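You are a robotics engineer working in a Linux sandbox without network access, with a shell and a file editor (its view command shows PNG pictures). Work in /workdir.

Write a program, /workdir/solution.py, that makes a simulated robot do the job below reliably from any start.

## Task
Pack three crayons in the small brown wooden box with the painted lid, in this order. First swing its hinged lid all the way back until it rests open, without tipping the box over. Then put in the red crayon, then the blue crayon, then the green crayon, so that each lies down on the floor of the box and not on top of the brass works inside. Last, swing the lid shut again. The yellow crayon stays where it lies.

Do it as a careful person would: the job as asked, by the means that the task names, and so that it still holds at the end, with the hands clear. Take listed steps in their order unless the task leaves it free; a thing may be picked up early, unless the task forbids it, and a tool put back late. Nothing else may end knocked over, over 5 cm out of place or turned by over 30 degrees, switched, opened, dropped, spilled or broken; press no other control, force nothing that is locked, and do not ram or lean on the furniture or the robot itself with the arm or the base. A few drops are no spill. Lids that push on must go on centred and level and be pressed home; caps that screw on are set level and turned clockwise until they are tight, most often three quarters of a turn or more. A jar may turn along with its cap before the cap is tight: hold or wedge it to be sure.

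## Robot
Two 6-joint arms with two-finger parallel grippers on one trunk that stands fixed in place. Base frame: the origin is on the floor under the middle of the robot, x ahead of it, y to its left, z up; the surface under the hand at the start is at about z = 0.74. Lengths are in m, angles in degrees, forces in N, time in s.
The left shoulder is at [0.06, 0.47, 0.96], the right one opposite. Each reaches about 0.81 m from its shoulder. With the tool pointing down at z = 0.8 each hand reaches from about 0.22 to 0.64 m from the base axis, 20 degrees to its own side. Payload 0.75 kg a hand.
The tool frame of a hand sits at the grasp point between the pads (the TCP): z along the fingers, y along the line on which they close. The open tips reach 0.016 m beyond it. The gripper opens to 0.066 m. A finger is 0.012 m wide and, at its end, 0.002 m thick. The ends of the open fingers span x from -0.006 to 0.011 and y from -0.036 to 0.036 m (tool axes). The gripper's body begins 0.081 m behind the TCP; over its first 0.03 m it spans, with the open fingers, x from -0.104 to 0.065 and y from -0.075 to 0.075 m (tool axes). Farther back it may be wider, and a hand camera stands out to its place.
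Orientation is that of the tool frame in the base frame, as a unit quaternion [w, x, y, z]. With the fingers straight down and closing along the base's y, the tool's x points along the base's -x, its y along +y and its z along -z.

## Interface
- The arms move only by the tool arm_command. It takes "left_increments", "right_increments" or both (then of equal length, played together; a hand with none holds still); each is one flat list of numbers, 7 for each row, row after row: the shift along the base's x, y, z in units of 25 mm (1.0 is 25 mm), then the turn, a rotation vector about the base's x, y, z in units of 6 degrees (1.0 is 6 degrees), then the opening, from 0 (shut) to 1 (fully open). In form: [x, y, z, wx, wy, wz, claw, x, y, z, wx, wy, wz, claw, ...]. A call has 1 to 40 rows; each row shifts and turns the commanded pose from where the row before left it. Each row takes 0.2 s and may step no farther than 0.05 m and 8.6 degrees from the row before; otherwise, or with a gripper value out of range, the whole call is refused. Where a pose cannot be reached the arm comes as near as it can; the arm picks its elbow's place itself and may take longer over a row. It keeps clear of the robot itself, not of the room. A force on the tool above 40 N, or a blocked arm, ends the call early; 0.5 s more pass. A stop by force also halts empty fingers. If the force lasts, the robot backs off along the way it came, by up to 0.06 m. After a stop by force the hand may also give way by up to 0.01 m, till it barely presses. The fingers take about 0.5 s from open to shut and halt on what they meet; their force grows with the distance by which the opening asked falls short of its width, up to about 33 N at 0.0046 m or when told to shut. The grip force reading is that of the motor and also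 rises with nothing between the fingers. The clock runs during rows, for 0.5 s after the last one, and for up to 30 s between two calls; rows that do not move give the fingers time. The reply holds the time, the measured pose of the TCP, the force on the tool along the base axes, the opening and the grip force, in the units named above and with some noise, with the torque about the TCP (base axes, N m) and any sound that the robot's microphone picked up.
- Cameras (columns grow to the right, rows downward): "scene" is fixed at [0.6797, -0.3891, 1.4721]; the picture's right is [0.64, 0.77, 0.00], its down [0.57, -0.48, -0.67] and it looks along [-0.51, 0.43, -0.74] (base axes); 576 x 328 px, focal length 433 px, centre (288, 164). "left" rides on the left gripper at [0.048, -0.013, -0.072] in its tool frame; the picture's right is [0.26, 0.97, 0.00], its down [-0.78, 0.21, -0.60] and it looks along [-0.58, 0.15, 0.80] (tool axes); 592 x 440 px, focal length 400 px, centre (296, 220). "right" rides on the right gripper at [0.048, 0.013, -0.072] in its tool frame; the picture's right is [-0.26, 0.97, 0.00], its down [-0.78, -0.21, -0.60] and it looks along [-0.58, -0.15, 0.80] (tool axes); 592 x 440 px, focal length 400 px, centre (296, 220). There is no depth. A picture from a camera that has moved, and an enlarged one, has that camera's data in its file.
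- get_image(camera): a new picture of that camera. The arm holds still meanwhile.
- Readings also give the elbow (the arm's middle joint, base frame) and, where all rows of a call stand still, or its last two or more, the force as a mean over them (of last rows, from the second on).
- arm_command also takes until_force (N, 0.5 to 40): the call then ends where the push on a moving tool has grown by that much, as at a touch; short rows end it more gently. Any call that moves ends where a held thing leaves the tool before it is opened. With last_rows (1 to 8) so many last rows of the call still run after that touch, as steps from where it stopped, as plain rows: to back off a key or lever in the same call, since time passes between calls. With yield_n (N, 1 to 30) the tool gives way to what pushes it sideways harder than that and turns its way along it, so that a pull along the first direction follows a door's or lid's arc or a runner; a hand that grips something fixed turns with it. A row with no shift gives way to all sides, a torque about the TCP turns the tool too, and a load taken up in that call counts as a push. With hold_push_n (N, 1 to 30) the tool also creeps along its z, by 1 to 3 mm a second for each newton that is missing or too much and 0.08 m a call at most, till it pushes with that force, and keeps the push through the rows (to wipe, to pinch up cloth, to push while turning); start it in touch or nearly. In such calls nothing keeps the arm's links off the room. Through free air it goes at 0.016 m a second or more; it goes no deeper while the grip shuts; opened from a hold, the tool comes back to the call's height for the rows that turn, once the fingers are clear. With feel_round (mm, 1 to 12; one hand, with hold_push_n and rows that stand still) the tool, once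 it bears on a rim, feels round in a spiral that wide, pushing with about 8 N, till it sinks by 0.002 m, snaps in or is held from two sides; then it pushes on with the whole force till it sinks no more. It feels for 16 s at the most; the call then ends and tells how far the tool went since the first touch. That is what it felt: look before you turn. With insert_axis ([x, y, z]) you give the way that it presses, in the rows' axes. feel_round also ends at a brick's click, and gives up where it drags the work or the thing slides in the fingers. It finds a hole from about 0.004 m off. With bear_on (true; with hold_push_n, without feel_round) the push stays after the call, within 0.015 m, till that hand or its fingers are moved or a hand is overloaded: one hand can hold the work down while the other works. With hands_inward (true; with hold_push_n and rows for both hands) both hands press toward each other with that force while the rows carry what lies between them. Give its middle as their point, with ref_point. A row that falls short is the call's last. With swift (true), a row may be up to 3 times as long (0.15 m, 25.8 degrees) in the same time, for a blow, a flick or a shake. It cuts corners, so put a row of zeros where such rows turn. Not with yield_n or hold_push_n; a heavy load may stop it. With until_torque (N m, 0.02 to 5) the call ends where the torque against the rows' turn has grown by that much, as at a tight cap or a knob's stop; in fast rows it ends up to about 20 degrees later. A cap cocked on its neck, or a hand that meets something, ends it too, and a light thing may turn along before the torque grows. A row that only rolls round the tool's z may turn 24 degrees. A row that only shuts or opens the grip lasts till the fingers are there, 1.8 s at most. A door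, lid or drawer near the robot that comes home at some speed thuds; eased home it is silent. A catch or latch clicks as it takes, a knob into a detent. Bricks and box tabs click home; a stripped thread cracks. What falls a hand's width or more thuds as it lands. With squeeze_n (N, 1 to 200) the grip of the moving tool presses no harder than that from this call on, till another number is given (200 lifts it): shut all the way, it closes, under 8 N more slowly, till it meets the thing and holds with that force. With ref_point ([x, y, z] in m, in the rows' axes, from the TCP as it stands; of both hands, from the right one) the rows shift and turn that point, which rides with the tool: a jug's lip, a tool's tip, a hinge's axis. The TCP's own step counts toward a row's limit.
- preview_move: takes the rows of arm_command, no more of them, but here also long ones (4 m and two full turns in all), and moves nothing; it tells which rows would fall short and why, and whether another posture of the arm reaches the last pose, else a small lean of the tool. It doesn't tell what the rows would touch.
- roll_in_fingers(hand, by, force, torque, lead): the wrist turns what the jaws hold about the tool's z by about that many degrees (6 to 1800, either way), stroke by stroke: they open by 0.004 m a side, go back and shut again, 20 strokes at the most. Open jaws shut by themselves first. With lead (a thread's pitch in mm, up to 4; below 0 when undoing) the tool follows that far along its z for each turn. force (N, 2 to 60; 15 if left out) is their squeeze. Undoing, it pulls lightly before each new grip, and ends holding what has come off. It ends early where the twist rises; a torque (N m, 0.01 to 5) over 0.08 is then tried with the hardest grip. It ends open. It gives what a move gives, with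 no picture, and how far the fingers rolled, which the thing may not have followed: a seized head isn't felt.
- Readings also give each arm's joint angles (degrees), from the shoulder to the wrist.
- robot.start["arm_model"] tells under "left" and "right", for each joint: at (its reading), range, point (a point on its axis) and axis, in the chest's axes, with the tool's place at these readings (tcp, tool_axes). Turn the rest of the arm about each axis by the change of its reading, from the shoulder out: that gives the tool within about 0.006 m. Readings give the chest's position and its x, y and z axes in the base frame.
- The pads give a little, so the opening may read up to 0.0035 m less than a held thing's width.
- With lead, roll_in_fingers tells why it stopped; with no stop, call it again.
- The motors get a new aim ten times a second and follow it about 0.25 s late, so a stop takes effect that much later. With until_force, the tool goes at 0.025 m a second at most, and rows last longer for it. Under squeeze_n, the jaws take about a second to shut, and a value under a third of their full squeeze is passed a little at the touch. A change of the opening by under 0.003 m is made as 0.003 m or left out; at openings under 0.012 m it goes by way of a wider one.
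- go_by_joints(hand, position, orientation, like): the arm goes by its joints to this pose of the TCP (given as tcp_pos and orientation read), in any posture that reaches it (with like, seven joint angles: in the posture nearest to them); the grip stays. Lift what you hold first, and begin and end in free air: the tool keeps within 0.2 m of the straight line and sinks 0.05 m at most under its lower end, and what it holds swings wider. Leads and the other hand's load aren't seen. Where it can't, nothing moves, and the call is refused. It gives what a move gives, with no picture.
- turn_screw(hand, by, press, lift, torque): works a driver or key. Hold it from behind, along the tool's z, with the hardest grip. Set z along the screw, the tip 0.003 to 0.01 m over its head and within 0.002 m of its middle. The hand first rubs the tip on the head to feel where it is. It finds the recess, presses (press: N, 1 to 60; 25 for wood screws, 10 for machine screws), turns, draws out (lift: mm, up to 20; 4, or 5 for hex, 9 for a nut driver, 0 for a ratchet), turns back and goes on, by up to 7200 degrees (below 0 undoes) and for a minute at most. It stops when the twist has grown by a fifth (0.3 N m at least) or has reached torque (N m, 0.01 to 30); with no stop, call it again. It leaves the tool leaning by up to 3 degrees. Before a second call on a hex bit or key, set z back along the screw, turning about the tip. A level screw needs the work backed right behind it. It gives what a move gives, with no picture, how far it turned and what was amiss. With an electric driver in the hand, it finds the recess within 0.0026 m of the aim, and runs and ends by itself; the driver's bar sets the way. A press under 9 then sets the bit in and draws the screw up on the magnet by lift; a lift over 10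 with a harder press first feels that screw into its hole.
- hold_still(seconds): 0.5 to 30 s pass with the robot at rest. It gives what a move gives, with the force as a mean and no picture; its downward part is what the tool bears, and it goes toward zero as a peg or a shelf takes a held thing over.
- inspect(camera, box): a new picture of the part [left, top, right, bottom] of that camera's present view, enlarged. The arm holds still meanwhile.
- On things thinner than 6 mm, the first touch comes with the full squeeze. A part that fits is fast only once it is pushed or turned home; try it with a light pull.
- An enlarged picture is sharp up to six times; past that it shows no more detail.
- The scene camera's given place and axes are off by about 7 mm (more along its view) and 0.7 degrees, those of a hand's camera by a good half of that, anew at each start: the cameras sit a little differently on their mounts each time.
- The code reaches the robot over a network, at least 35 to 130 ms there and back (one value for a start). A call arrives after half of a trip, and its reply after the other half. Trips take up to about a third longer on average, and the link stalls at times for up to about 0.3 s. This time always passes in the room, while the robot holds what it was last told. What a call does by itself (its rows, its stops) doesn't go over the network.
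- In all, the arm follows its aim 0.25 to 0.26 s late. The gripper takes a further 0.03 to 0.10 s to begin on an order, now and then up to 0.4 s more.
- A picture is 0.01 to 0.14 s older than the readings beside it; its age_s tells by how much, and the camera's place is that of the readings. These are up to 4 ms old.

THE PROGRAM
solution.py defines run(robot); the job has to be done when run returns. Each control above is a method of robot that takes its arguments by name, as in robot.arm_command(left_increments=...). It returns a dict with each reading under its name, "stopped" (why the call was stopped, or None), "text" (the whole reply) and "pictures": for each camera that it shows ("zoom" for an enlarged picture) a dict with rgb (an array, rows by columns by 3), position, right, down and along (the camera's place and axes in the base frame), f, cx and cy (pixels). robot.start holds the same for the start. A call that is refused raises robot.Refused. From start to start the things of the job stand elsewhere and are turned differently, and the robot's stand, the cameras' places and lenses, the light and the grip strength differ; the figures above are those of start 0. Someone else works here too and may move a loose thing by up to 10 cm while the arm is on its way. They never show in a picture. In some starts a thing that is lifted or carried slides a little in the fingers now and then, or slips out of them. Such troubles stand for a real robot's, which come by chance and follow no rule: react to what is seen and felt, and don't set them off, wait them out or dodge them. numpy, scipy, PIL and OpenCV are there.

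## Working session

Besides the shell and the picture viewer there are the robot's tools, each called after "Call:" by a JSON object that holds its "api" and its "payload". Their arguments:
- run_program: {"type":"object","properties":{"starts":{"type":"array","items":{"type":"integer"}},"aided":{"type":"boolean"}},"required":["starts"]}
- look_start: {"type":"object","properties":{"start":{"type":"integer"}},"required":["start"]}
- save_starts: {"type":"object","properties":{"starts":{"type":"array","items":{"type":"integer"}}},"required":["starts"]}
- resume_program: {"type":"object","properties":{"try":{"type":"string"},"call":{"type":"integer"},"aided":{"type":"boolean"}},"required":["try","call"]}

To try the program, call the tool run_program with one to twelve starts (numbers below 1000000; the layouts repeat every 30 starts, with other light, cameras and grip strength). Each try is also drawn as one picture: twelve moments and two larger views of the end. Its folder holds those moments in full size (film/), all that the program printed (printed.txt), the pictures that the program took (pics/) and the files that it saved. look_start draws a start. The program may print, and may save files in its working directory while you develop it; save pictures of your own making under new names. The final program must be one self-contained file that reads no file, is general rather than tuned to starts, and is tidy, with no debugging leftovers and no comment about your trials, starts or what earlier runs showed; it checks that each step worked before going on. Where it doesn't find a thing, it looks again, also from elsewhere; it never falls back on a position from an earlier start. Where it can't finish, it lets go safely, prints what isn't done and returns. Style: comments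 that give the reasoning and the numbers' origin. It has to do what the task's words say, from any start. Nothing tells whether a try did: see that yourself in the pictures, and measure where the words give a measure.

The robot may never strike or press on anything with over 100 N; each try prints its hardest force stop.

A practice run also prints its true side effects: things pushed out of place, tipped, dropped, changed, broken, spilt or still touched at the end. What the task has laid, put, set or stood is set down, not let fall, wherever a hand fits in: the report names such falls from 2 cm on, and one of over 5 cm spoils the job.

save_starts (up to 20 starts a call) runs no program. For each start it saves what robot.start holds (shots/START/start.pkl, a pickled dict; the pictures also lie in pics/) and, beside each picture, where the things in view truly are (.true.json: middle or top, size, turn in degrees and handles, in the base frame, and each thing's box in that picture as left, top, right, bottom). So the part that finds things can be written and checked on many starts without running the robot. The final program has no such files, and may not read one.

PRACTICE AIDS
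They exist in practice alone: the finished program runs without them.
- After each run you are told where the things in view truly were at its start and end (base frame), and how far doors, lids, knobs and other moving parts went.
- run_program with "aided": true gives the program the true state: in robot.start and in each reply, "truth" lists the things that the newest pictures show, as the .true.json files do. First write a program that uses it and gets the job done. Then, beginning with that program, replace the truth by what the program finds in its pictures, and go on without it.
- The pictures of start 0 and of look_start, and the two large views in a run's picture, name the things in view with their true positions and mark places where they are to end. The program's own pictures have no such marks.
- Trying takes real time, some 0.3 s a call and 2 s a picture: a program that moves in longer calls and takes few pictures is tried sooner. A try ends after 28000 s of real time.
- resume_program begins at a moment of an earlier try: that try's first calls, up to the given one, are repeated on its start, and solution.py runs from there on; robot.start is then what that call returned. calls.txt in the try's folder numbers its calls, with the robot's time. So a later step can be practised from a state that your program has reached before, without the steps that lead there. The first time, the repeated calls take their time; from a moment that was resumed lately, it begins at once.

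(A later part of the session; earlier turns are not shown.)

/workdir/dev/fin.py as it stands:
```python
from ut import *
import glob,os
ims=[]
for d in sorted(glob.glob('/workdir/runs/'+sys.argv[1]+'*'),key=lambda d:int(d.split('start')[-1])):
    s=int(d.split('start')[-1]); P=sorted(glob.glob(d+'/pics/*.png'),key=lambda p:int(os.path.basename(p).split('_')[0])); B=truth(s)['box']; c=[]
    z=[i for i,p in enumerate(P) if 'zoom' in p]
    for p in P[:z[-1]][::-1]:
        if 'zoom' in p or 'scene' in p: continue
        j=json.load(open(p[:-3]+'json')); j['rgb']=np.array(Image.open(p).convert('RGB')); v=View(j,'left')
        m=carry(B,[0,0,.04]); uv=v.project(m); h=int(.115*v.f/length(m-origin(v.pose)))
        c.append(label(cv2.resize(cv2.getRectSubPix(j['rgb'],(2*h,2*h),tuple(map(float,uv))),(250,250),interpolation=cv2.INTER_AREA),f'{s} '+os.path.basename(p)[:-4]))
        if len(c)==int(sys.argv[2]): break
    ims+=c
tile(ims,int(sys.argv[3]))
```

View /workdir/tmp/a.png

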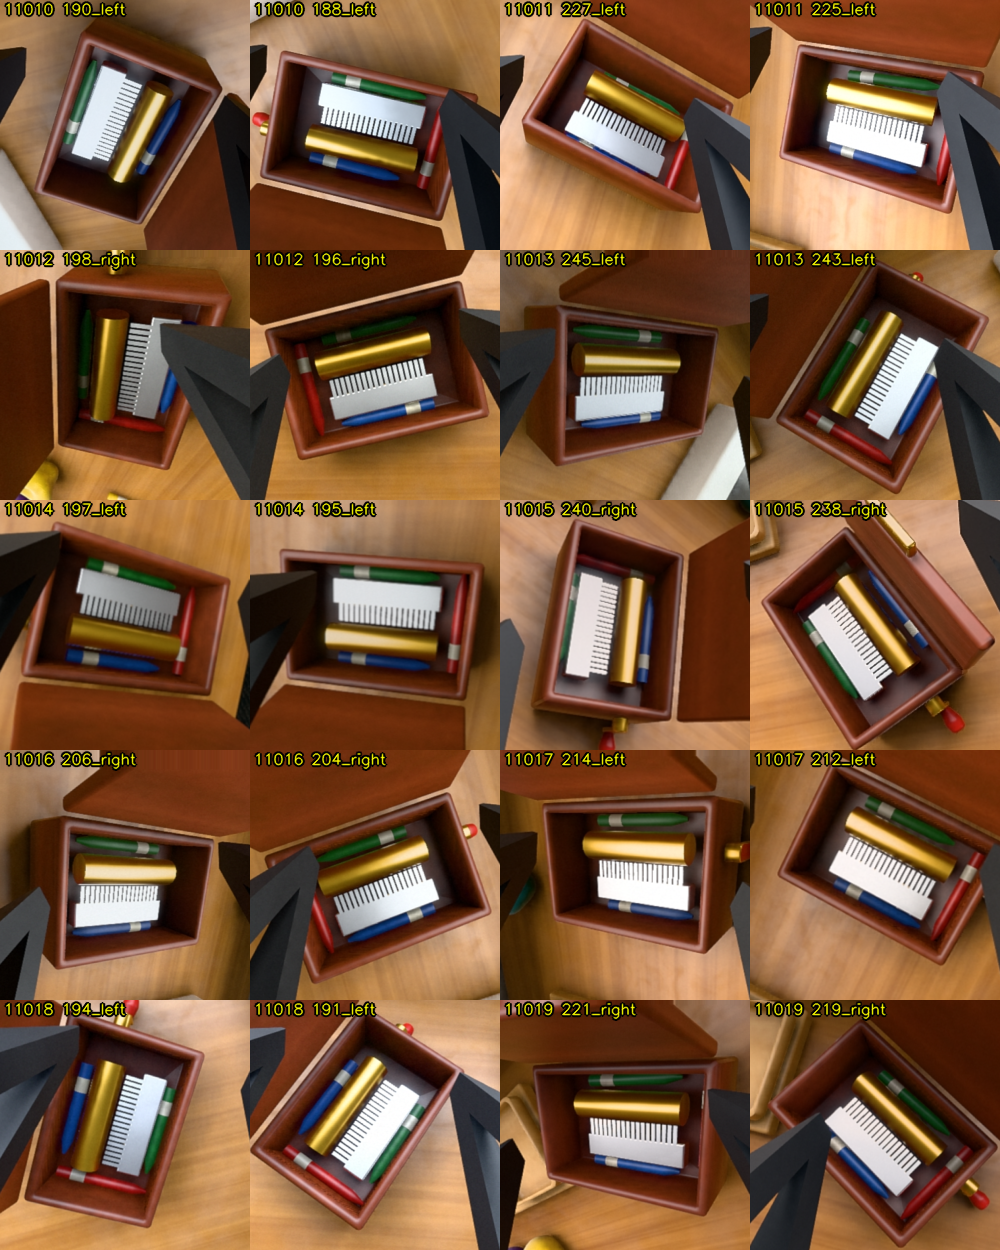

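Call:
{"api": "run_program", "payload": {"starts": [11020,11021,11022,11023,11024,11025,11026,11027,11028,11029]}}

```text
start 11020: the program ran to its end; ended at 631 s after 202 calls; force stops 0; side effects: none; picture: runs/051_start11020/film.png
truly, at the start (base frame, m): music box lid middle [0.527, -0.074, 0.816], turned to -0.0 degrees (shut 0.0, open 100.0); wax crayon middle [0.304, -0.071, 0.745], turned -11.0 degrees; music box middle [0.527, -0.073, 0.775], turned -7.0 degrees; wax crayon middle [0.216, 0.229, 0.745], turned 66.0 degrees; wax crayon middle [0.247, 0.086, 0.745], turned -21.0 degrees; sewing run button middle [0.455, -0.26, 0.93], slid to -0.0 (shut 0.0, open 0.003); presser foot middle [0.521, -0.214, 0.858], slid to 0.0003 (shut 0.0, open 0.016); wool ball middle [0.433, 0.274, 0.764], turned 91.0 degrees; wax crayon middle [0.28, 0.27, 0.745], turned 90.0 degrees; wool ball middle [0.432, 0.368, 0.767], turned 90.0 degrees; sewing machine middle [0.502, -0.365, 0.876], turned -90.0 degrees; bobbin winder middle [0.51, -0.49, 1.014], slid to 0.0 (shut 0.0, open 0.02); winder cone middle [0.58, 0.35, 0.825], turned to 0.0 degrees (shut 0.0, open 360.0); wool winder middle [0.58, 0.295, 0.765], turned -90.0 degrees; stitch dial middle [0.435, -0.515, 0.9], turned to 0.0 degrees (shut 0.0, open 180.0); music box crank middle [0.625, -0.067, 0.769], turned to -0.0 degrees (shut 0.0, open 360.0)
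truly, at the end (base frame, m): music box lid middle [0.528, -0.072, 0.816], turned to -0.0 degrees (shut 0.0, open 100.0); music box middle [0.528, -0.071, 0.775], turned -8.0 degrees; wax crayon middle [0.52, -0.111, 0.765], turned 81.0 degrees; bobbin winder middle [0.51, -0.49, 1.014], slid to 0.0 (shut 0.0, open 0.02); stitch dial middle [0.435, -0.515, 0.9], turned to 0.0 degrees (shut 0.0, open 180.0); sewing hand wheel middle [0.51, -0.584, 0.945], turned to 0.0 degrees (shut 0.0, open 360.0); sewing machine middle [0.502, -0.365, 0.876], turned -90.0 degrees; sewing needle bar middle [0.504, -0.255, 0.875], slid to 0.0004 (shut 0.0, open 0.022); sewing machine switch middle [0.406, -0.515, 0.77], turned to -10.0 degrees (shut -10.0, open 10.0); wool ball middle [0.432, 0.368, 0.767], turned 90.0 degrees; wax crayon middle [0.28, 0.27, 0.745], turned 90.0 degrees; wool ball middle [0.433, 0.274, 0.764], turned 91.0 degrees; presser foot middle [0.521, -0.214, 0.858], slid to 0.0003 (shut 0.0, open 0.016); winder cone middle [0.58, 0.35, 0.825], turned to 0.0 degrees (shut 0.0, open 360.0); cotton reel middle [0.34, -0.65, 0.762], turned 90.0 degrees; cotton reel middle [0.39, -0.65, 0.762], turned 90.0 degrees
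truly, parts that move: music box lid turns from 0 (shut) to 100 (open) degrees: -0 at the start, -0 to 100 on the way, -0 at the end; sewing run button slides from 0 (shut) to 3 (open) mm: -0 at the start, -0 to -0 on the way, -0 at the end; presser foot slides from 0 (shut) to 16 (open) mm: 0.3 at the start, 0.3 to 0.3 on the way, 0.3 at the end; bobbin winder slides from 0 (shut) to 20 (open) mm: 0 at the start, 0 to 0 on the way, 0 at the end; winder cone turns from 0 (shut) to 360 (open) degrees: 0 at the start, 0 to 0 on the way, 0 at the end; stitch dial turns from 0 (shut) to 180 (open) degrees: 0 at the start, 0 to 0 on the way, 0 at the end; music box crank turns from 0 (shut) to 360 (open) degrees: -0 at the start, -0 to -0 on the way, -0 at the end; lantern switch turns from -10 (shut) to 10 (open) degrees: -10 at the start, -10 to -10 on the way, -10 at the end
Done: find the box
Done: open the lid
Done: pack the red crayon
Done: pack the blue crayon
Done: pack the green crayon
Done: shut the lid

start 11021: the program ran to its end; ended at 537 s after 188 calls; force stops 1, the hardest at 40 N; side effects: none; picture: runs/051_start11021/film.png
truly, at the start (base frame, m): music box lid middle [0.493, 0.111, 0.816], turned to -0.0 degrees (shut 0.0, open 100.0); wax crayon middle [0.341, -0.172, 0.745], turned 160.0 degrees; music box middle [0.494, 0.112, 0.775], turned -25.0 degrees; wax crayon middle [0.288, 0.188, 0.745], turned 8.0 degrees; wax crayon middle [0.3, -0.005, 0.745], turned -92.0 degrees; wax crayon middle [0.38, 0.27, 0.745], turned 90.0 degrees; sewing run button middle [0.555, -0.26, 0.93], slid to -0.0 (shut 0.0, open 0.003); wool ball middle [0.533, 0.274, 0.764], turned 91.0 degrees; music box crank middle [0.589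, 0.088, 0.769], turned to -0.0 degrees (shut 0.0, open 360.0); wool ball middle [0.532, 0.368, 0.767], turned 90.0 degrees; presser foot middle [0.621, -0.214, 0.858], slid to 0.0003 (shut 0.0, open 0.016)
truly, at the end (base frame, m): music box lid middle [0.496, 0.11, 0.816], turned to -0.0 degrees (shut 0.0, open 100.0); wax crayon middle [0.436, 0.138, 0.765], turned 154.0 degrees; music box middle [0.496, 0.111, 0.775], turned -26.0 degrees; wax crayon middle [0.513, 0.146, 0.765], turned 62.0 degrees; stitch dial middle [0.535, -0.515, 0.9], turned to 0.0 degrees (shut 0.0, open 180.0); sewing hand wheel middle [0.61, -0.584, 0.945], turned to 0.0 degrees (shut 0.0, open 360.0); sewing machine middle [0.602, -0.365, 0.876], turned -90.0 degrees; wax crayon middle [0.38, 0.27, 0.745], turned 90.0 degrees; cotton patch middle [0.42, 0.55, 0.74], its own corners [[0.32, 0.65, 0.74], [0.32, 0.45, 0.74], [0.52, 0.45, 0.74], [0.52, 0.65, 0.74]], 100% lying open; sewing machine switch middle [0.506, -0.515, 0.77], turned to -10.0 degrees (shut -10.0, open 10.0); wool ball middle [0.532, 0.368, 0.767], turned 90.0 degrees; cotton reel middle [0.44, -0.65, 0.762], turned 90.0 degrees; wool ball middle [0.533, 0.274, 0.764], turned 91.0 degrees; cotton reel middle [0.49, -0.65, 0.762], turned 90.0 degrees; wool winder crank middle [0.628, 0.405, 0.795], turned to 0.0 degrees (shut 0.0, open 360.0)
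truly, parts that move: music box lid turns from 0 (shut) to 100 (open) degrees: -0 at the start, -0 to 100 on the way, -0 at the end; sewing run button slides from 0 (shut) to 3 (open) mm: -0 at the start, -0 to -0 on the way, -0 at the end; music box crank turns from 0 (shut) to 360 (open) degrees: -0 at the start, -0 to -0 on the way, -0 at the end; presser foot slides from 0 (shut) to 16 (open) mm: 0.3 at the start, 0.3 to 0.3 on the way, 0.3 at the end; wool winder crank turns from 0 (shut) to 360 (open) degrees: 0 at the start, 0 to 0 on the way, 0 at the end; stitch dial turns from 0 (shut) to 180 (open) degrees: 0 at the start, 0 to 0 on the way, 0 at the end; sewing hand wheel turns from 0 (shut) to 360 (open) degrees: 0 at the start, 0 to 0 on the way, 0 at the end; sewing machine switch turns from -10 (shut) to 10 (open) degrees: -10 at the start, -10 to -10 on the way, -10 at the end
Done: find the box
Done: open the lid
Done: pack the red crayon
Done: pack the blue crayon
Done: pack the green crayon
Done: shut the lid

start 11022: the program ran to its end; ended at 610 s after 206 calls; force stops 0; side effects: none; picture: runs/051_start11022/film.png
truly, at the start (base frame, m): music box lid middle [0.547, 0.028, 0.816], turned to -0.0 degrees (shut 0.0, open 100.0); wax crayon middle [0.221, -0.127, 0.745], turned -107.0 degrees; music box middle [0.546, 0.027, 0.775], turned 116.0 degrees; wax crayon middle [0.253, 0.315, 0.745], turned -94.0 degrees; wax crayon middle [0.286, 0.11, 0.745], turned 123.0 degrees; sewing run button middle [0.455, -0.26, 0.93], slid to -0.0 (shut 0.0, open 0.003); presser foot middle [0.521, -0.214, 0.858], slid to 0.0003 (shut 0.0, open 0.016); music box crank middle [0.488, 0.106, 0.769], turned to -0.0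 degrees (shut 0.0, open 360.0); wax crayon middle [0.28, 0.27, 0.745], turned 90.0 degrees; wool ball middle [0.433, 0.274, 0.764], turned 91.0 degrees; sewing machine middle [0.502, -0.365, 0.876], turned -90.0 degrees; wool ball middle [0.432, 0.368, 0.767], turned 90.0 degrees; winder cone middle [0.58, 0.35, 0.825], turned to 0.0 degrees (shut 0.0, open 360.0); wool ball middle [0.68, -0.001, 0.767], turned 90.0 degrees; bobbin winder middle [0.51, -0.49, 1.014], slid to 0.0 (shut 0.0, open 0.02); wool winder crank middle [0.528, 0.405, 0.795], turned to 0.0 degrees (shut 0.0, open 360.0)
truly, at the end (base frame, m): music box lid middle [0.54, 0.024, 0.816], turned to -0.0 degrees (shut 0.0, open 100.0); music box middle [0.539, 0.023, 0.775], turned 124.0 degrees; wax crayon middle [0.504, 0.002, 0.765], turned 35.0 degrees; bobbin winder middle [0.51, -0.49, 1.014], slid to 0.0 (shut 0.0, open 0.02); stitch dial middle [0.435, -0.515, 0.9], turned to 0.0 degrees (shut 0.0, open 180.0); sewing hand wheel middle [0.51, -0.584, 0.945], turned to 0.0 degrees (shut 0.0, open 360.0); sewing machine middle [0.502, -0.365, 0.876], turned -90.0 degrees; sewing needle bar middle [0.504, -0.255, 0.875], slid to 0.0004 (shut 0.0, open 0.022); sewing machine switch middle [0.406, -0.515, 0.77], turned to -10.0 degrees (shut -10.0, open 10.0); wool ball middle [0.432, 0.368, 0.767], turned 90.0 degrees; cotton patch middle [0.32, 0.55, 0.74], its own corners [[0.22, 0.65, 0.74], [0.22, 0.45, 0.74], [0.42, 0.45, 0.74], [0.42, 0.65, 0.74]], 100% lying open; wool winder crank middle [0.528, 0.405, 0.795], turned to 0.0 degrees (shut 0.0, open 360.0); wax crayon middle [0.28, 0.27, 0.745], turned 90.0 degrees; presser foot middle [0.521, -0.214, 0.858], slid to 0.0003 (shut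 0.0, open 0.016); wool ball middle [0.433, 0.274, 0.764], turned 91.0 degrees; winder cone middle [0.58, 0.35, 0.825], turned to 0.0 degrees (shut 0.0, open 360.0)
truly, parts that move: music box lid turns from 0 (shut) to 100 (open) degrees: -0 at the start, -0 to 100 on the way, -0 at the end; sewing run button slides from 0 (shut) to 3 (open) mm: -0 at the start, -0 to -0 on the way, -0 at the end; presser foot slides from 0 (shut) to 16 (open) mm: 0.3 at the start, 0.3 to 0.3 on the way, 0.3 at the end; music box crank turns from 0 (shut) to 360 (open) degrees: -0 at the start, -0.1 to -0 on the way, -0.1 at the end; winder cone turns from 0 (shut) to 360 (open) degrees: 0 at the start, 0 to 0 on the way, 0 at the end; bobbin winder slides from 0 (shut) to 20 (open) mm: 0 at the start, 0 to 0 on the way, 0 at the end; wool winder crank turns from 0 (shut) to 360 (open) degrees: 0 at the start, 0 to 0 on the way, 0 at the end; lantern crank turns from 0 (shut) to 360 (open) degrees: -0 at the start, -0 to -0 on the way, -0 at the end
Done: find the box
Done: open the lid
Done: pack the red crayon
Done: pack the blue crayon
Done: pack the green crayon
Done: shut the lid

start 11023: the program ran to its end; ended at 572 s after 204 calls; force stops 0; side effects: none; picture: runs/051_start11023/film.png
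truly, at the start (base frame, m): music box lid middle [0.568, -0.117, 0.816], turned to -0.0 degrees (shut 0.0, open 100.0); wax crayon middle [0.402, -0.172, 0.745], turned 66.0 degrees; music box middle [0.568, -0.116, 0.775], turned 13.0 degrees; wax crayon middle [0.386, 0.138, 0.745], turned -98.0 degrees; wax crayon middle [0.319, -0.139, 0.745], turned -164.0 degrees; wax crayon middle [0.38, 0.17, 0.745], turned 90.0 degrees; wool ball middle [0.533, 0.174, 0.764], turned 91.0 degrees; sewing run button middle [0.555, -0.36, 0.93], slid to -0.0 (shut 0.0, open 0.003); wool ball middle [0.532, 0.268, 0.767], turned 90.0 degrees; sewing needle bar middle [0.604, -0.355, 0.875], slid to 0.0004 (shut 0.0, open 0.022); presser foot middle [0.621, -0.314, 0.858], slid to 0.0003 (shut 0.0, open 0.016); winder cone middle [0.68, 0.25, 0.825], turned to 0.0 degrees (shut 0.0, open 360.0); wool winder crank middle [0.628, 0.305, 0.795], turned to 0.0 degrees (shut 0.0, open 360.0); wool winder middle [0.68, 0.195, 0.765], turned -90.0 degrees
truly, at the end (base frame, m): music box lid middle [0.567, -0.122, 0.816], turned to -0.0 degrees (shut 0.0, open 100.0); music box middle [0.567, -0.121, 0.775], turned 12.0 degrees; wax crayon middle [0.556, -0.081, 0.765], turned 103.0 degrees; wax crayon middle [0.571, -0.162, 0.765], turned 102.0 degrees; sewing run button middle [0.555, -0.36, 0.93], slid to -0.0 (shut 0.0, open 0.003); stitch dial middle [0.535, -0.615, 0.9], turned to 0.0 degrees (shut 0.0, open 180.0); bobbin winder middle [0.61, -0.59, 1.014], slid to 0.0 (shut 0.0, open 0.02); sewing needle bar middle [0.604, -0.355, 0.875], slid to 0.0004 (shut 0.0, open 0.022); sewing machine middle [0.602, -0.465, 0.876], turned -90.0 degrees; presser foot middle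 [0.621, -0.314, 0.858], slid to 0.0003 (shut 0.0, open 0.016); sewing machine switch middle [0.506, -0.615, 0.77], turned to -10.0 degrees (shut -10.0, open 10.0); wax crayon middle [0.38, 0.17, 0.745], turned 90.0 degrees
truly, parts that move: music box lid turns from 0 (shut) to 100 (open) degrees: -0 at the start, -0 to 100 on the way, -0 at the end; sewing run button slides from 0 (shut) to 3 (open) mm: -0 at the start, -0 to -0 on the way, -0 at the end; sewing needle bar slides from 0 (shut) to 22 (open) mm: 0.4 at the start, 0.4 to 0.4 on the way, 0.4 at the end; presser foot slides from 0 (shut) to 16 (open) mm: 0.3 at the start, 0.3 to 0.3 on the way, 0.3 at the end; winder cone turns from 0 (shut) to 360 (open) degrees: 0 at the start, 0 to 0 on the way, 0 at the end; wool winder crank turns from 0 (shut) to 360 (open) degrees: 0 at the start, 0 to 0 on the way, 0 at the end; stitch dial turns from 0 (shut) to 180 (open) degrees: 0 at the start, 0 to 0 on the way, 0 at the end; bobbin winder slides from 0 (shut) to 20 (open) mm: 0 at the start, 0 to 0 on the way, 0 at the end
Done: find the box
Setback: stopped in row 32 (right hand): the held thing left the tool; the commanded pose is now the measured one
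Done: open the lid
Done: pack the red crayon
Done: pack the blue crayon
Done: pack the green crayon
Done: shut the lid

start 11024: the program ran to its end; ended at 608 s after 215 calls; force stops 0; side effects: none; picture: runs/051_start11024/film.png
truly, at the start (base frame, m): music box lid middle [0.573, -0.067, 0.816], turned to -0.0 degrees (shut 0.0, open 100.0); wax crayon middle [0.3, -0.278, 0.745], turned -91.0 degrees; music box middle [0.572, -0.066, 0.775], turned 27.0 degrees; wax crayon middle [0.261, 0.143, 0.745], turned -138.0 degrees; wax crayon middle [0.316, -0.122, 0.745], turned -51.0 degrees; sewing run button middle [0.505, -0.31, 0.93], slid to -0.0 (shut 0.0, open 0.003); presser foot middle [0.571, -0.264, 0.858], slid to 0.0003 (shut 0.0, open 0.016); wax crayon middle [0.33, 0.22, 0.745], turned 90.0 degrees; wool ball middle [0.483, 0.224, 0.764], turned 91.0 degrees; sewing machine middle [0.552, -0.415, 0.876], turned -90.0 degrees; wool ball middle [0.482, 0.318, 0.767], turned 90.0 degrees; bobbin winder middle [0.56, -0.54, 1.014], slid to 0.0 (shut 0.0, open 0.02); winder cone middle [0.63, 0.3, 0.825], turned to 0.0 degrees (shut 0.0, open 360.0); music box crank middle [0.65, -0.007, 0.769], turned to -0.0 degrees (shut 0.0, open 360.0); wool winder middle [0.63, 0.245, 0.765], turned -90.0 degrees
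truly, at the end (base frame, m): music box lid middle [0.569, -0.061, 0.816], turned to 0.0 degrees (shut 0.0, open 100.0); wax crayon middle [0.508, -0.087, 0.765], turned -158.0 degrees; music box middle [0.569, -0.06, 0.775], turned 22.0 degrees; wax crayon middle [0.553, -0.024, 0.765], turned 110.0 degrees; wax crayon middle [0.582, -0.1, 0.765], turned 112.0 degrees; bobbin winder middle [0.56, -0.54, 1.014], slid to 0.0 (shut 0.0, open 0.02); stitch dial middle [0.485, -0.565, 0.9], turned to 0.0 degrees (shut 0.0, open 180.0); sewing machine middle [0.552, -0.415, 0.876], turned -90.0 degrees; sewing needle bar middle [0.554, -0.305, 0.875], slid to 0.0004 (shut 0.0, open 0.022); sewing hand wheel middle [0.56, -0.634, 0.945], turned to 0.0 degrees (shut 0.0, open 360.0); sewing machine switch middle [0.456, -0.565, 0.77], turned to -10.0 degrees (shut -10.0, open 10.0); presser foot middle [0.571, -0.264, 0.858], slid to 0.0003 (shut 0.0, open 0.016); wax crayon middle [0.33, 0.22, 0.745], turned 90.0 degrees; cotton reel middle [0.39, -0.7, 0.762], turned 90.0 degrees
truly, parts that move: music box lid turns from 0 (shut) to 100 (open) degrees: -0 at the start, -0 to 100 on the way, 0 at the end; sewing run button slides from 0 (shut) to 3 (open) mm: -0 at the start, -0 to -0 on the way, -0 at the end; presser foot slides from 0 (shut) to 16 (open) mm: 0.3 at the start, 0.3 to 0.3 on the way, 0.3 at the end; bobbin winder slides from 0 (shut) to 20 (open) mm: 0 at the start, 0 to 0 on the way, 0 at the end; winder cone turns from 0 (shut) to 360 (open) degrees: 0 at the start, 0 to 0 on the way, 0 at the end; music box crank turns from 0 (shut) to 360 (open) degrees: -0 at the start, -0 to 0.2 on the way, 0.2 at the end; wool winder crank turns from 0 (shut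) to 360 (open) degrees: 0 at the start, 0 to 0 on the way, 0 at the end; lantern crank turns from 0 (shut) to 360 (open) degrees: -0 at the start, -0 to -0 on the way, -0 at the end
Done: find the box
Done: open the lid
Done: pack the red crayon
Done: pack the blue crayon
Done: pack the green crayon
Done: shut the lid

start 11025: the program ran to its end; ended at 702 s after 227 calls; force stops 0; side effects: none; picture: runs/051_start11025/film.png
truly, at the start (base frame, m): music box lid middle [0.584, -0.001, 0.816], turned to -0.0 degrees (shut 0.0, open 100.0); wax crayon middle [0.358, -0.025, 0.745], turned 92.0 degrees; music box middle [0.584, -0.002, 0.775], turned -173.0 degrees; wax crayon middle [0.271, 0.145, 0.745], turned -170.0 degrees; wax crayon middle [0.368, 0.055, 0.745], turned 167.0 degrees; sewing run button middle [0.505, -0.21, 0.93], slid to -0.0 (shut 0.0, open 0.003); wax crayon middle [0.33, 0.32, 0.745], turned 90.0 degrees; music box crank middle [0.491, -0.032, 0.769], turned to -0.0 degrees (shut 0.0, open 360.0); presser foot middle [0.571, -0.164, 0.858], slid to 0.0003 (shut 0.0, open 0.016); wool ball middle [0.483, 0.324, 0.764], turned 91.0 degrees; wool ball middle [0.482, 0.418, 0.767], turned 90.0 degrees; sewing machine middle [0.552, -0.315, 0.876], turned -90.0 degrees
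truly, at the end (base frame, m): music box lid middle [0.581, 0.001, 0.816], turned to -0.0 degrees (shut 0.0, open 100.0); music box middle [0.581, 0.0, 0.775], turned -171.0 degrees; wax crayon middle [0.579, -0.042, 0.765], turned 99.0 degrees; wax crayon middle [0.575, 0.04, 0.765], turned 99.0 degrees; stitch dial middle [0.485, -0.465, 0.9], turned to 0.0 degrees (shut 0.0, open 180.0); bobbin winder middle [0.56, -0.44, 1.014], slid to 0.0 (shut 0.0, open 0.02); sewing hand wheel middle [0.56, -0.534, 0.945], turned to 0.0 degrees (shut 0.0, open 360.0); sewing machine middle [0.552, -0.315, 0.876], turned -90.0 degrees; sewing machine switch middle [0.456, -0.465, 0.77], turned to -10.0 degrees (shut -10.0, open 10.0); wax crayon middle [0.33, 0.32, 0.745], turned 90.0 degrees; cotton reel middle [0.39, -0.6, 0.762], turned 90.0 degrees; wool ball middle [0.482, 0.418, 0.767], turned 90.0 degrees; cotton reel middle [0.44, -0.6, 0.762], turned 90.0 degrees; wool ball middle [0.483, 0.324, 0.764], turned 91.0 degrees; cotton patch middle [0.37, 0.6, 0.74], its own corners [[0.27, 0.7, 0.74], [0.27, 0.5, 0.74], [0.47, 0.5, 0.74], [0.47, 0.7, 0.74]], 100% lying open; cotton reel middle [0.49, -0.6, 0.762], turned 90.0 degrees
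truly, parts that move: music box lid turns from 0 (shut) to 100 (open) degrees: -0 at the start, -0 to 100 on the way, -0 at the end; sewing run button slides from 0 (shut) to 3 (open) mm: -0 at the start, -0 to -0 on the way, -0 at the end; music box crank turns from 0 (shut) to 360 (open) degrees: -0 at the start, -0 to -0 on the way, -0 at the end; presser foot slides from 0 (shut) to 16 (open) mm: 0.3 at the start, 0.3 to 0.3 on the way, 0.3 at the end; wool winder crank turns from 0 (shut) to 360 (open) degrees: 0 at the start, 0 to 0 on the way, 0 at the end; winder cone turns from 0 (shut) to 360 (open) degrees: 0 at the start, 0 to 0 on the way, 0 at the end; stitch dial turns from 0 (shut) to 180 (open) degrees: 0 at the start, 0 to 0 on the way, 0 at the end; bobbin winder slides from 0 (shut) to 20 (open) mm: 0 at the start, 0 to 0 on the way, 0 at the end
Done: find the box
Done: open the lid
Done: pack the red crayon
Done: pack the blue crayon
Done: pack the green crayon
Setback: the box has been moved
Done: shut the lid

start 11026: the program ran to its end; ended at 664 s after 219 calls; force stops 0; side effects: none; picture: runs/051_start11026/film.png
truly, at the start (base frame, m): music box lid middle [0.572, -0.006, 0.816], turned to -0.0 degrees (shut 0.0, open 100.0); wax crayon middle [0.316, -0.194, 0.745], turned -86.0 degrees; music box middle [0.572, -0.005, 0.775], turned -7.0 degrees; wax crayon middle [0.291, 0.237, 0.745], turned 29.0 degrees; wax crayon middle [0.34, -0.001, 0.745], turned 35.0 degrees; sewing run button middle [0.505, -0.21, 0.93], slid to -0.0 (shut 0.0, open 0.003); presser foot middle [0.571, -0.164, 0.858], slid to 0.0003 (shut 0.0, open 0.016); wax crayon middle [0.33, 0.32, 0.745], turned 90.0 degrees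; sewing machine middle [0.552, -0.315, 0.876], turned -90.0 degrees; wool ball middle [0.483, 0.324, 0.764], turned 91.0 degrees
truly, at the end (base frame, m): music box lid middle [0.567, -0.013, 0.816], turned to -0.0 degrees (shut 0.0, open 100.0); wax crayon middle [0.5, -0.009, 0.765], turned 176.0 degrees; music box middle [0.567, -0.012, 0.775], turned -4.0 degrees; wax crayon middle [0.562, 0.029, 0.765], turned 85.0 degrees; stitch dial middle [0.485, -0.465, 0.9], turned to 0.0 degrees (shut 0.0, open 180.0); bobbin winder middle [0.56, -0.44, 1.014], slid to 0.0 (shut 0.0, open 0.02); sewing hand wheel middle [0.56, -0.534, 0.945], turned to 0.0 degrees (shut 0.0, open 360.0); sewing machine middle [0.552, -0.315, 0.876], turned -90.0 degrees; wax crayon middle [0.33, 0.32, 0.745], turned 90.0 degrees; sewing machine switch middle [0.456, -0.465, 0.77], turned to -10.0 degrees (shut -10.0, open 10.0); wool ball middle [0.482, 0.418, 0.767], turned 90.0 degrees; wool ball middle [0.483, 0.324, 0.764], turned 91.0 degrees; cotton reel middle [0.39, -0.6, 0.762], turned 90.0 degrees; cotton patch middle [0.37, 0.6, 0.74], its own corners [[0.27, 0.7, 0.74], [0.27, 0.5, 0.74], [0.47, 0.5, 0.74], [0.47, 0.7, 0.74]], 100% lying open; cotton reel middle [0.44, -0.6, 0.762], turned 90.0 degrees; wool winder crank middle [0.578, 0.455, 0.795], turned to 0.0 degrees (shut 0.0, open 360.0)
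truly, parts that move: music box lid turns from 0 (shut) to 100 (open) degrees: -0 at the start, -0 to 100 on the way, -0 at the end; sewing run button slides from 0 (shut) to 3 (open) mm: -0 at the start, -0 to -0 on the way, -0 at the end; presser foot slides from 0 (shut) to 16 (open) mm: 0.3 at the start, 0.3 to 0.3 on the way, 0.3 at the end; wool winder crank turns from 0 (shut) to 360 (open) degrees: 0 at the start, 0 to 0 on the way, 0 at the end; winder cone turns from 0 (shut) to 360 (open) degrees: 0 at the start, 0 to 0 on the way, 0 at the end; sewing machine switch turns from -10 (shut) to 10 (open) degrees: -10 at the start, -10 to -10 on the way, -10 at the end; stitch dial turns from 0 (shut) to 180 (open) degrees: 0 at the start, 0 to 0 on the way, 0 at the end; bobbin winder slides from 0 (shut) to 20 (open) mm: 0 at the start, 0 to 0 on the way, 0 at the end
Done: find the box
Setback: stopped in row 40 (right hand): the held thing left the tool; the commanded pose is now the measured one
Done: open the lid
Done: pack the red crayon
Done: pack the blue crayon
Done: pack the green crayon
Done: shut the lid

start 11027: the program ran to its end; ended at 629 s after 208 calls; force stops 4, the hardest at 40 N; side effects: none; picture: runs/051_start11027/film.png
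truly, at the start (base frame, m): music box lid middle [0.585, -0.05, 0.816], turned to -0.0 degrees (shut 0.0, open 100.0); wax crayon middle [0.276, -0.11, 0.745], turned 11.0 degrees; music box middle [0.584, -0.049, 0.775], turned 38.0 degrees; wax crayon middle [0.262, 0.107, 0.745], turned -170.0 degrees; wax crayon middle [0.295, -0.002, 0.745], turned 99.0 degrees; sewing run button middle [0.505, -0.26, 0.93], slid to -0.0 (shut 0.0, open 0.003); presser foot middle [0.571, -0.214, 0.858], slid to 0.0003 (shut 0.0, open 0.016); wax crayon middle [0.33, 0.27, 0.745], turned 90.0 degrees; sewing machine middle [0.552, -0.365, 0.876], turned -90.0 degrees; wool ball middle [0.483, 0.274, 0.764], turned 91.0 degrees; wool ball middle [0.482, 0.368, 0.767], turned 90.0 degrees; music box crank middle [0.648, 0.025, 0.769], turned to -0.0 degrees (shut 0.0, open 360.0); sewing machine switch middle [0.456, -0.515, 0.77], turned to -10.0 degrees (shut -10.0, open 10.0); winder cone middle [0.63, 0.35, 0.825], turned to 0.0 degrees (shut 0.0, open 360.0); wool winder middle [0.63, 0.295, 0.765], turned -90.0 degrees
truly, at the end (base frame, m): music box lid middle [0.566, -0.029, 0.816], turned to -0.0 degrees (shut 0.0, open 100.0); wax crayon middle [0.502, -0.047, 0.765], turned -164.0 degrees; music box middle [0.565, -0.028, 0.775], turned 15.0 degrees; wax crayon middle [0.555, 0.012, 0.765], turned 105.0 degrees; wax crayon middle [0.576, -0.068, 0.765], turned 106.0 degrees; bobbin winder middle [0.56, -0.49, 1.014], slid to 0.0 (shut 0.0, open 0.02); stitch dial middle [0.485, -0.515, 0.9], turned to 0.0 degrees (shut 0.0, open 180.0); sewing hand wheel middle [0.56, -0.584, 0.945], turned to 0.0 degrees (shut 0.0, open 360.0); sewing machine middle [0.552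, -0.365, 0.876], turned -90.0 degrees; sewing machine switch middle [0.456, -0.515, 0.77], turned to -10.0 degrees (shut -10.0, open 10.0); wool ball middle [0.482, 0.368, 0.767], turned 90.0 degrees; wax crayon middle [0.33, 0.27, 0.745], turned 90.0 degrees; cotton patch middle [0.37, 0.55, 0.74], its own corners [[0.27, 0.65, 0.74], [0.27, 0.45, 0.74], [0.47, 0.45, 0.74], [0.47, 0.65, 0.74]], 100% lying open; wool ball middle [0.483, 0.274, 0.764], turned 91.0 degrees; cotton reel middle [0.39, -0.65, 0.762], turned 90.0 degrees; wool winder crank middle [0.578, 0.405, 0.795], turned to 0.0 degrees (shut 0.0, open 360.0)
truly, parts that move: music box lid turns from 0 (shut) to 100 (open) degrees: -0 at the start, -0 to 100 on the way, -0 at the end; sewing run button slides from 0 (shut) to 3 (open) mm: -0 at the start, -0 to -0 on the way, -0 at the end; presser foot slides from 0 (shut) to 16 (open) mm: 0.3 at the start, 0.3 to 0.3 on the way, 0.3 at the end; music box crank turns from 0 (shut) to 360 (open) degrees: -0 at the start, -0 to 0.3 on the way, 0.1 at the end; sewing machine switch turns from -10 (shut) to 10 (open) degrees: -10 at the start, -10 to -10 on the way, -10 at the end; winder cone turns from 0 (shut) to 360 (open) degrees: 0 at the start, 0 to 0 on the way, 0 at the end; wool winder crank turns from 0 (shut) to 360 (open) degrees: 0 at the start, 0 to 0 on the way, 0 at the end; bobbin winder slides from 0 (shut) to 20 (open) mm: 0 at the start, 0 to 0 on the way, 0 at the end
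Done: find the box
Done: open the lid
Done: pack the red crayon
Done: pack the blue crayon
Done: pack the green crayon
Done: shut the lid

start 11028: the program ran to its end; ended at 501 s after 173 calls; force stops 0; side effects: none; picture: runs/051_start11028/film.png
truly, at the start (base frame, m): music box lid middle [0.428, -0.063, 0.816], turned to -0.0 degrees (shut 0.0, open 100.0); wax crayon middle [0.288, -0.198, 0.745], turned -145.0 degrees; music box middle [0.429, -0.064, 0.775], turned -116.0 degrees; wax crayon middle [0.301, 0.113, 0.745], turned -82.0 degrees; wax crayon middle [0.289, 0.036, 0.745], turned 140.0 degrees; sewing run button middle [0.455, -0.36, 0.93], slid to -0.0 (shut 0.0, open 0.003); wool ball middle [0.433, 0.174, 0.764], turned 91.0 degrees; wax crayon middle [0.28, 0.17, 0.745], turned 90.0 degrees; music box crank middle [0.403, -0.158, 0.769], turned to -0.0 degrees (shut 0.0, open 360.0); wool ball middle [0.432, 0.268, 0.767], turned 90.0 degrees; presser foot middle [0.521, -0.314, 0.858], slid to 0.0003 (shut 0.0, open 0.016); winder cone middle [0.58, 0.25, 0.825], turned to 0.0 degrees (shut 0.0, open 360.0); wool winder crank middle [0.528, 0.305, 0.795], turned to 0.0 degrees (shut 0.0, open 360.0); wool winder middle [0.58, 0.195, 0.765], turned -90.0 degrees; sewing machine middle [0.502, -0.465, 0.876], turned -90.0 degrees
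truly, at the end (base frame, m): music box lid middle [0.43, -0.063, 0.816], turned to -0.0 degrees (shut 0.0, open 100.0); wax crayon middle [0.4, -0.122, 0.765], turned 63.0 degrees; music box middle [0.431, -0.064, 0.775], turned -117.0 degrees; wax crayon middle [0.396, -0.043, 0.765], turned -26.0 degrees; wax crayon middle [0.469, -0.081, 0.765], turned -26.0 degrees; sewing run button middle [0.455, -0.36, 0.93], slid to -0.0 (shut 0.0, open 0.003); bobbin winder middle [0.51, -0.59, 1.014], slid to 0.0 (shut 0.0, open 0.02); sewing needle bar middle [0.504, -0.355, 0.875], slid to 0.0004 (shut 0.0, open 0.022); sewing machine middle [0.502, -0.465, 0.876], turned -90.0 degrees; presser foot middle [0.521, -0.314, 0.858], slid to 0.0003 (shut 0.0, open 0.016); cotton patch middle [0.32, 0.45, 0.74], its own corners [[0.22, 0.55, 0.74], [0.22, 0.35, 0.74], [0.42, 0.35, 0.74], [0.42, 0.55, 0.74]], 100% lying open; sewing hand wheel middle [0.51, -0.684, 0.945], turned to 0.0 degrees (shut 0.0, open 360.0); wool ball middle [0.432, 0.268, 0.767], turned 90.0 degrees; sewing machine switch middle [0.406, -0.615, 0.77], turned to -10.0 degrees (shut -10.0, open 10.0); lantern crank middle [0.51, 0.5, 0.769], turned to -0.0 degrees (shut 0.0, open 360.0); wool winder crank middle [0.528, 0.305, 0.795], turned to 0.0 degrees (shut 0.0, open 360.0)
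truly, parts that move: music box lid turns from 0 (shut) to 100 (open) degrees: -0 at the start, -0 to 100 on the way, -0 at the end; sewing run button slides from 0 (shut) to 3 (open) mm: -0 at the start, -0 to -0 on the way, -0 at the end; music box crank turns from 0 (shut) to 360 (open) degrees: -0 at the start, -0 to -0 on the way, -0 at the end; presser foot slides from 0 (shut) to 16 (open) mm: 0.3 at the start, 0.3 to 0.3 on the way, 0.3 at the end; winder cone turns from 0 (shut) to 360 (open) degrees: 0 at the start, 0 to 0 on the way, 0 at the end; wool winder crank turns from 0 (shut) to 360 (open) degrees: 0 at the start, 0 to 0 on the way, 0 at the end; lantern crank turns from 0 (shut) to 360 (open) degrees: -0 at the start, -0 to -0 on the way, -0 at the end; lantern switch turns from -10 (shut) to 10 (open) degrees: -10 at the start, -10 to -10 on the way, -10 at the end
Done: find the box
Done: open the lid
Done: pack the red crayon
Done: pack the blue crayon
Done: pack the green crayon
Done: shut the lid

start 11029: the program ran to its end; ended at 545 s after 190 calls; force stops 0; side effects: none; picture: runs/051_start11029/film.png
truly, at the start (base frame, m): music box lid middle [0.499, -0.003, 0.816], turned to -0.0 degrees (shut 0.0, open 100.0); wax crayon middle [0.245, -0.131, 0.745], turned 147.0 degrees; music box middle [0.5, -0.004, 0.775], turned -147.0 degrees; wax crayon middle [0.228, 0.11, 0.745], turned -179.0 degrees; wax crayon middle [0.288, 0.063, 0.745], turned -178.0 degrees; music box crank middle [0.429, -0.072, 0.769], turned to -0.0 degrees (shut 0.0, open 360.0); wax crayon middle [0.33, 0.22, 0.745], turned 90.0 degrees; wool ball middle [0.483, 0.224, 0.764], turned 91.0 degrees; presser foot middle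 [0.571, -0.264, 0.858], slid to 0.0003 (shut 0.0, open 0.016); sewing needle bar middle [0.554, -0.305, 0.875], slid to 0.0004 (shut 0.0, open 0.022); wool ball middle [0.482, 0.318, 0.767], turned 90.0 degrees; winder cone middle [0.63, 0.3, 0.825], turned to 0.0 degrees (shut 0.0, open 360.0); wool winder crank middle [0.578, 0.355, 0.795], turned to 0.0 degrees (shut 0.0, open 360.0); wool winder middle [0.63, 0.245, 0.765], turned -90.0 degrees; sewing machine middle [0.552, -0.415, 0.876], turned -90.0 degrees
truly, at the end (base frame, m): music box lid middle [0.501, -0.006, 0.816], turned to -0.0 degrees (shut 0.0, open 100.0); music box middle [0.502, -0.007, 0.775], turned -146.0 degrees; wax crayon middle [0.475, 0.024, 0.765], turned 124.0 degrees; bobbin winder middle [0.56, -0.54, 1.014], slid to 0.0 (shut 0.0, open 0.02); stitch dial middle [0.485, -0.565, 0.9], turned to 0.0 degrees (shut 0.0, open 180.0); sewing machine middle [0.552, -0.415, 0.876], turned -90.0 degrees; sewing hand wheel middle [0.56, -0.634, 0.945], turned to 0.0 degrees (shut 0.0, open 360.0); cotton patch middle [0.37, 0.5, 0.74], its own corners [[0.27, 0.6, 0.74], [0.27, 0.4, 0.74], [0.47, 0.4, 0.74], [0.47, 0.6, 0.74]], 100% lying open; sewing machine switch middle [0.456, -0.565, 0.77], turned to -10.0 degrees (shut -10.0, open 10.0); wool ball middle [0.482, 0.318, 0.767], turned 90.0 degrees; wax crayon middle [0.33, 0.22, 0.745], turned 90.0 degrees; wool winder crank middle [0.578, 0.355, 0.795], turned to 0.0 degrees (shut 0.0, open 360.0); wool ball middle [0.483, 0.224, 0.764], turned 91.0 degrees; cotton reel middle [0.39, -0.7, 0.762], turned 90.0 degrees; lantern crank middle [0.56, 0.55, 0.769], turned to -0.0 degrees (shut 0.0, open 360.0); winder cone middle [0.63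, 0.3, 0.825], turned to 0.0 degrees (shut 0.0, open 360.0)
truly, parts that move: music box lid turns from 0 (shut) to 100 (open) degrees: -0 at the start, -0 to 100 on the way, -0 at the end; music box crank turns from 0 (shut) to 360 (open) degrees: -0 at the start, -0 to -0 on the way, -0 at the end; presser foot slides from 0 (shut) to 16 (open) mm: 0.3 at the start, 0.3 to 0.3 on the way, 0.3 at the end; sewing needle bar slides from 0 (shut) to 22 (open) mm: 0.4 at the start, 0.4 to 0.4 on the way, 0.4 at the end; winder cone turns from 0 (shut) to 360 (open) degrees: 0 at the start, 0 to 0 on the way, 0 at the end; wool winder crank turns from 0 (shut) to 360 (open) degrees: 0 at the start, 0 to 0 on the way, 0 at the end; lantern crank turns from 0 (shut) to 360 (open) degrees: -0 at the start, -0 to -0 on the way, -0 at the end; bobbin winder slides from 0 (shut) to 20 (open) mm: 0 at the start, 0 to 0 on the way, 0 at the end
Done: find the box
Done: open the lid
Done: pack the red crayon
Done: pack the blue crayon
Done: pack the green crayon
Done: shut the lid
```

```bash
cd /workdir/dev; OMP_NUM_THREADS=1 python fin.py 051 2 4
```

```text
(no output)
```

View /workdir/tmp/a.png

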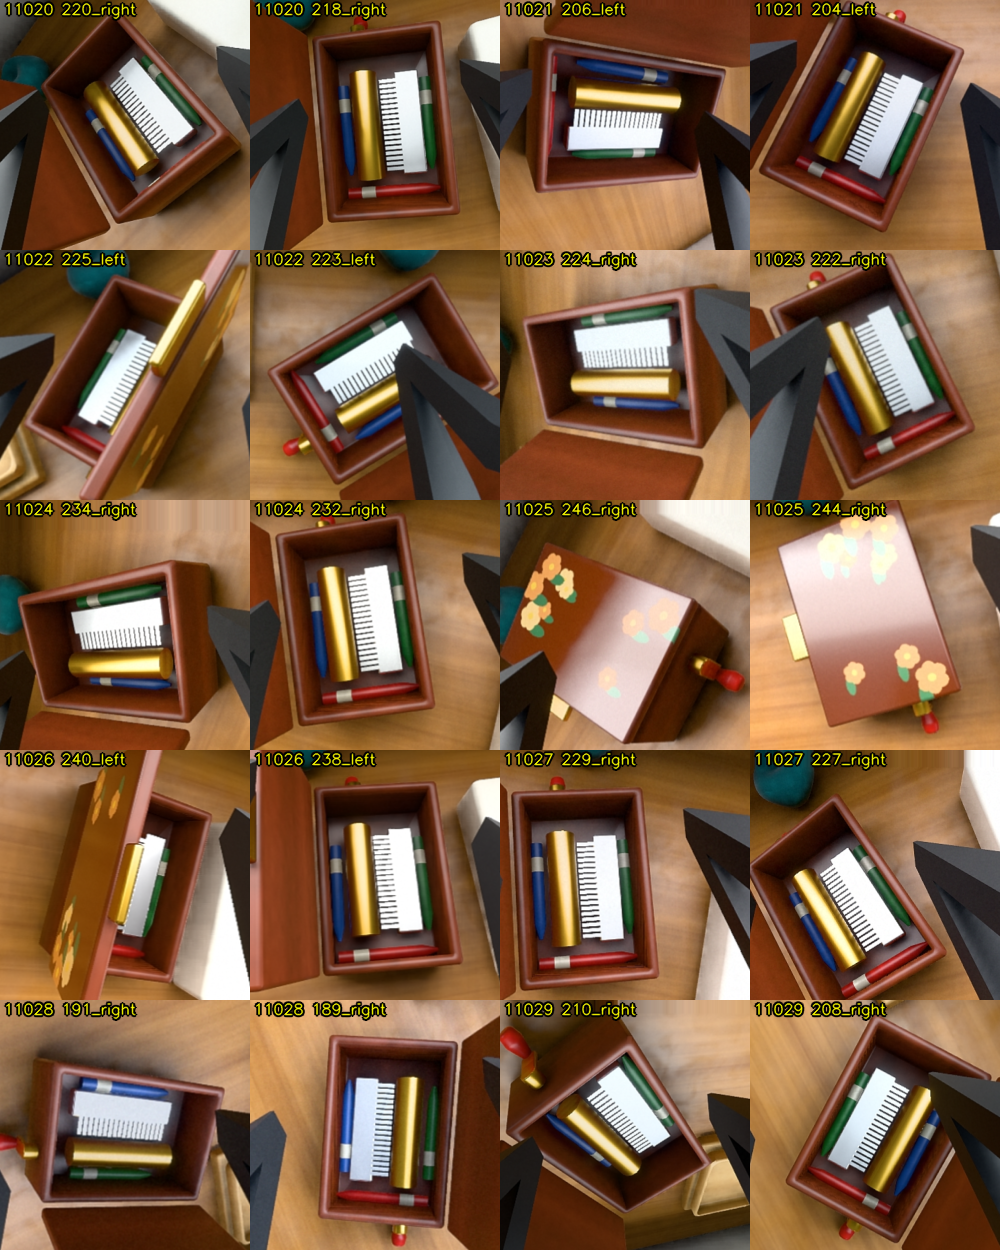

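```bash
cd /workdir/dev; OMP_NUM_THREADS=1 python fin.py 051_start11025 8 4; cat /workdir/runs/051_start11027/calls.txt | cut -c1-170 | head -70
```

```text
1 2.2 s go_by_joints
2 3.5 s arm_command
3 4.3 s go_by_joints
4 5.4 s arm_command
5 8.8 s arm_command
6 11.1 s arm_command
7 11.1 s get_image
8 11.2 s get_image
9 11.3 s get_image
10 38.4 s arm_command
11 39.8 s arm_command
12 39.8 s get_image
13 44.7 s arm_command
14 44.8 s get_image
15 58.9 s arm_command
16 64.8 s arm_command
17 64.9 s inspect
18 69.6 s arm_command
19 69.6 s inspect
20 69.8 s get_image
21 71.9 s arm_command
22 76.5 s arm_command
23 78.8 s arm_command
24 83.2 s arm_command
25 83.9 s go_by_joints
26 86.7 s arm_command
27 88.0 s go_by_joints
28 89.1 s arm_command
29 90.2 s go_by_joints
30 93.0 s arm_command
31 93.8 s go_by_joints
32 95.4 s arm_command
33 97.1 s arm_command
34 99.1 s arm_command
35 102.2 s arm_command
36 103.7 s arm_command
37 103.8 s get_image
38 111.5 s arm_command
39 111.5 s get_image
40 122.7 s arm_command
41 127.7 s arm_command
42 127.7 s inspect
43 133.5 s arm_command
44 133.5 s inspect
45 135.6 s arm_command
46 143.6 s arm_command
47 146.5 s arm_command
48 148.8 s arm_command
49 150.9 s arm_command
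50 152.6 s arm_command
51 152.7 s get_image
52 156.0 s arm_command
53 156.1 s get_image
54 163.6 s arm_command
55 163.7 s get_image
56 174.1 s arm_command
57 182.7 s arm_command
58 187.7 s arm_command
59 187.7 s get_image
60 189.4 s arm_command
61 191.6 s arm_command
62 193.1 s arm_command
63 195.0 s arm_command
64 201.6 s arm_command
65 201.6 s inspect
66 203.8 s arm_command
67 203.8 s inspect
68 204.6 s get_image
69 207.4 s arm_command
70 207.4 s get_image
```

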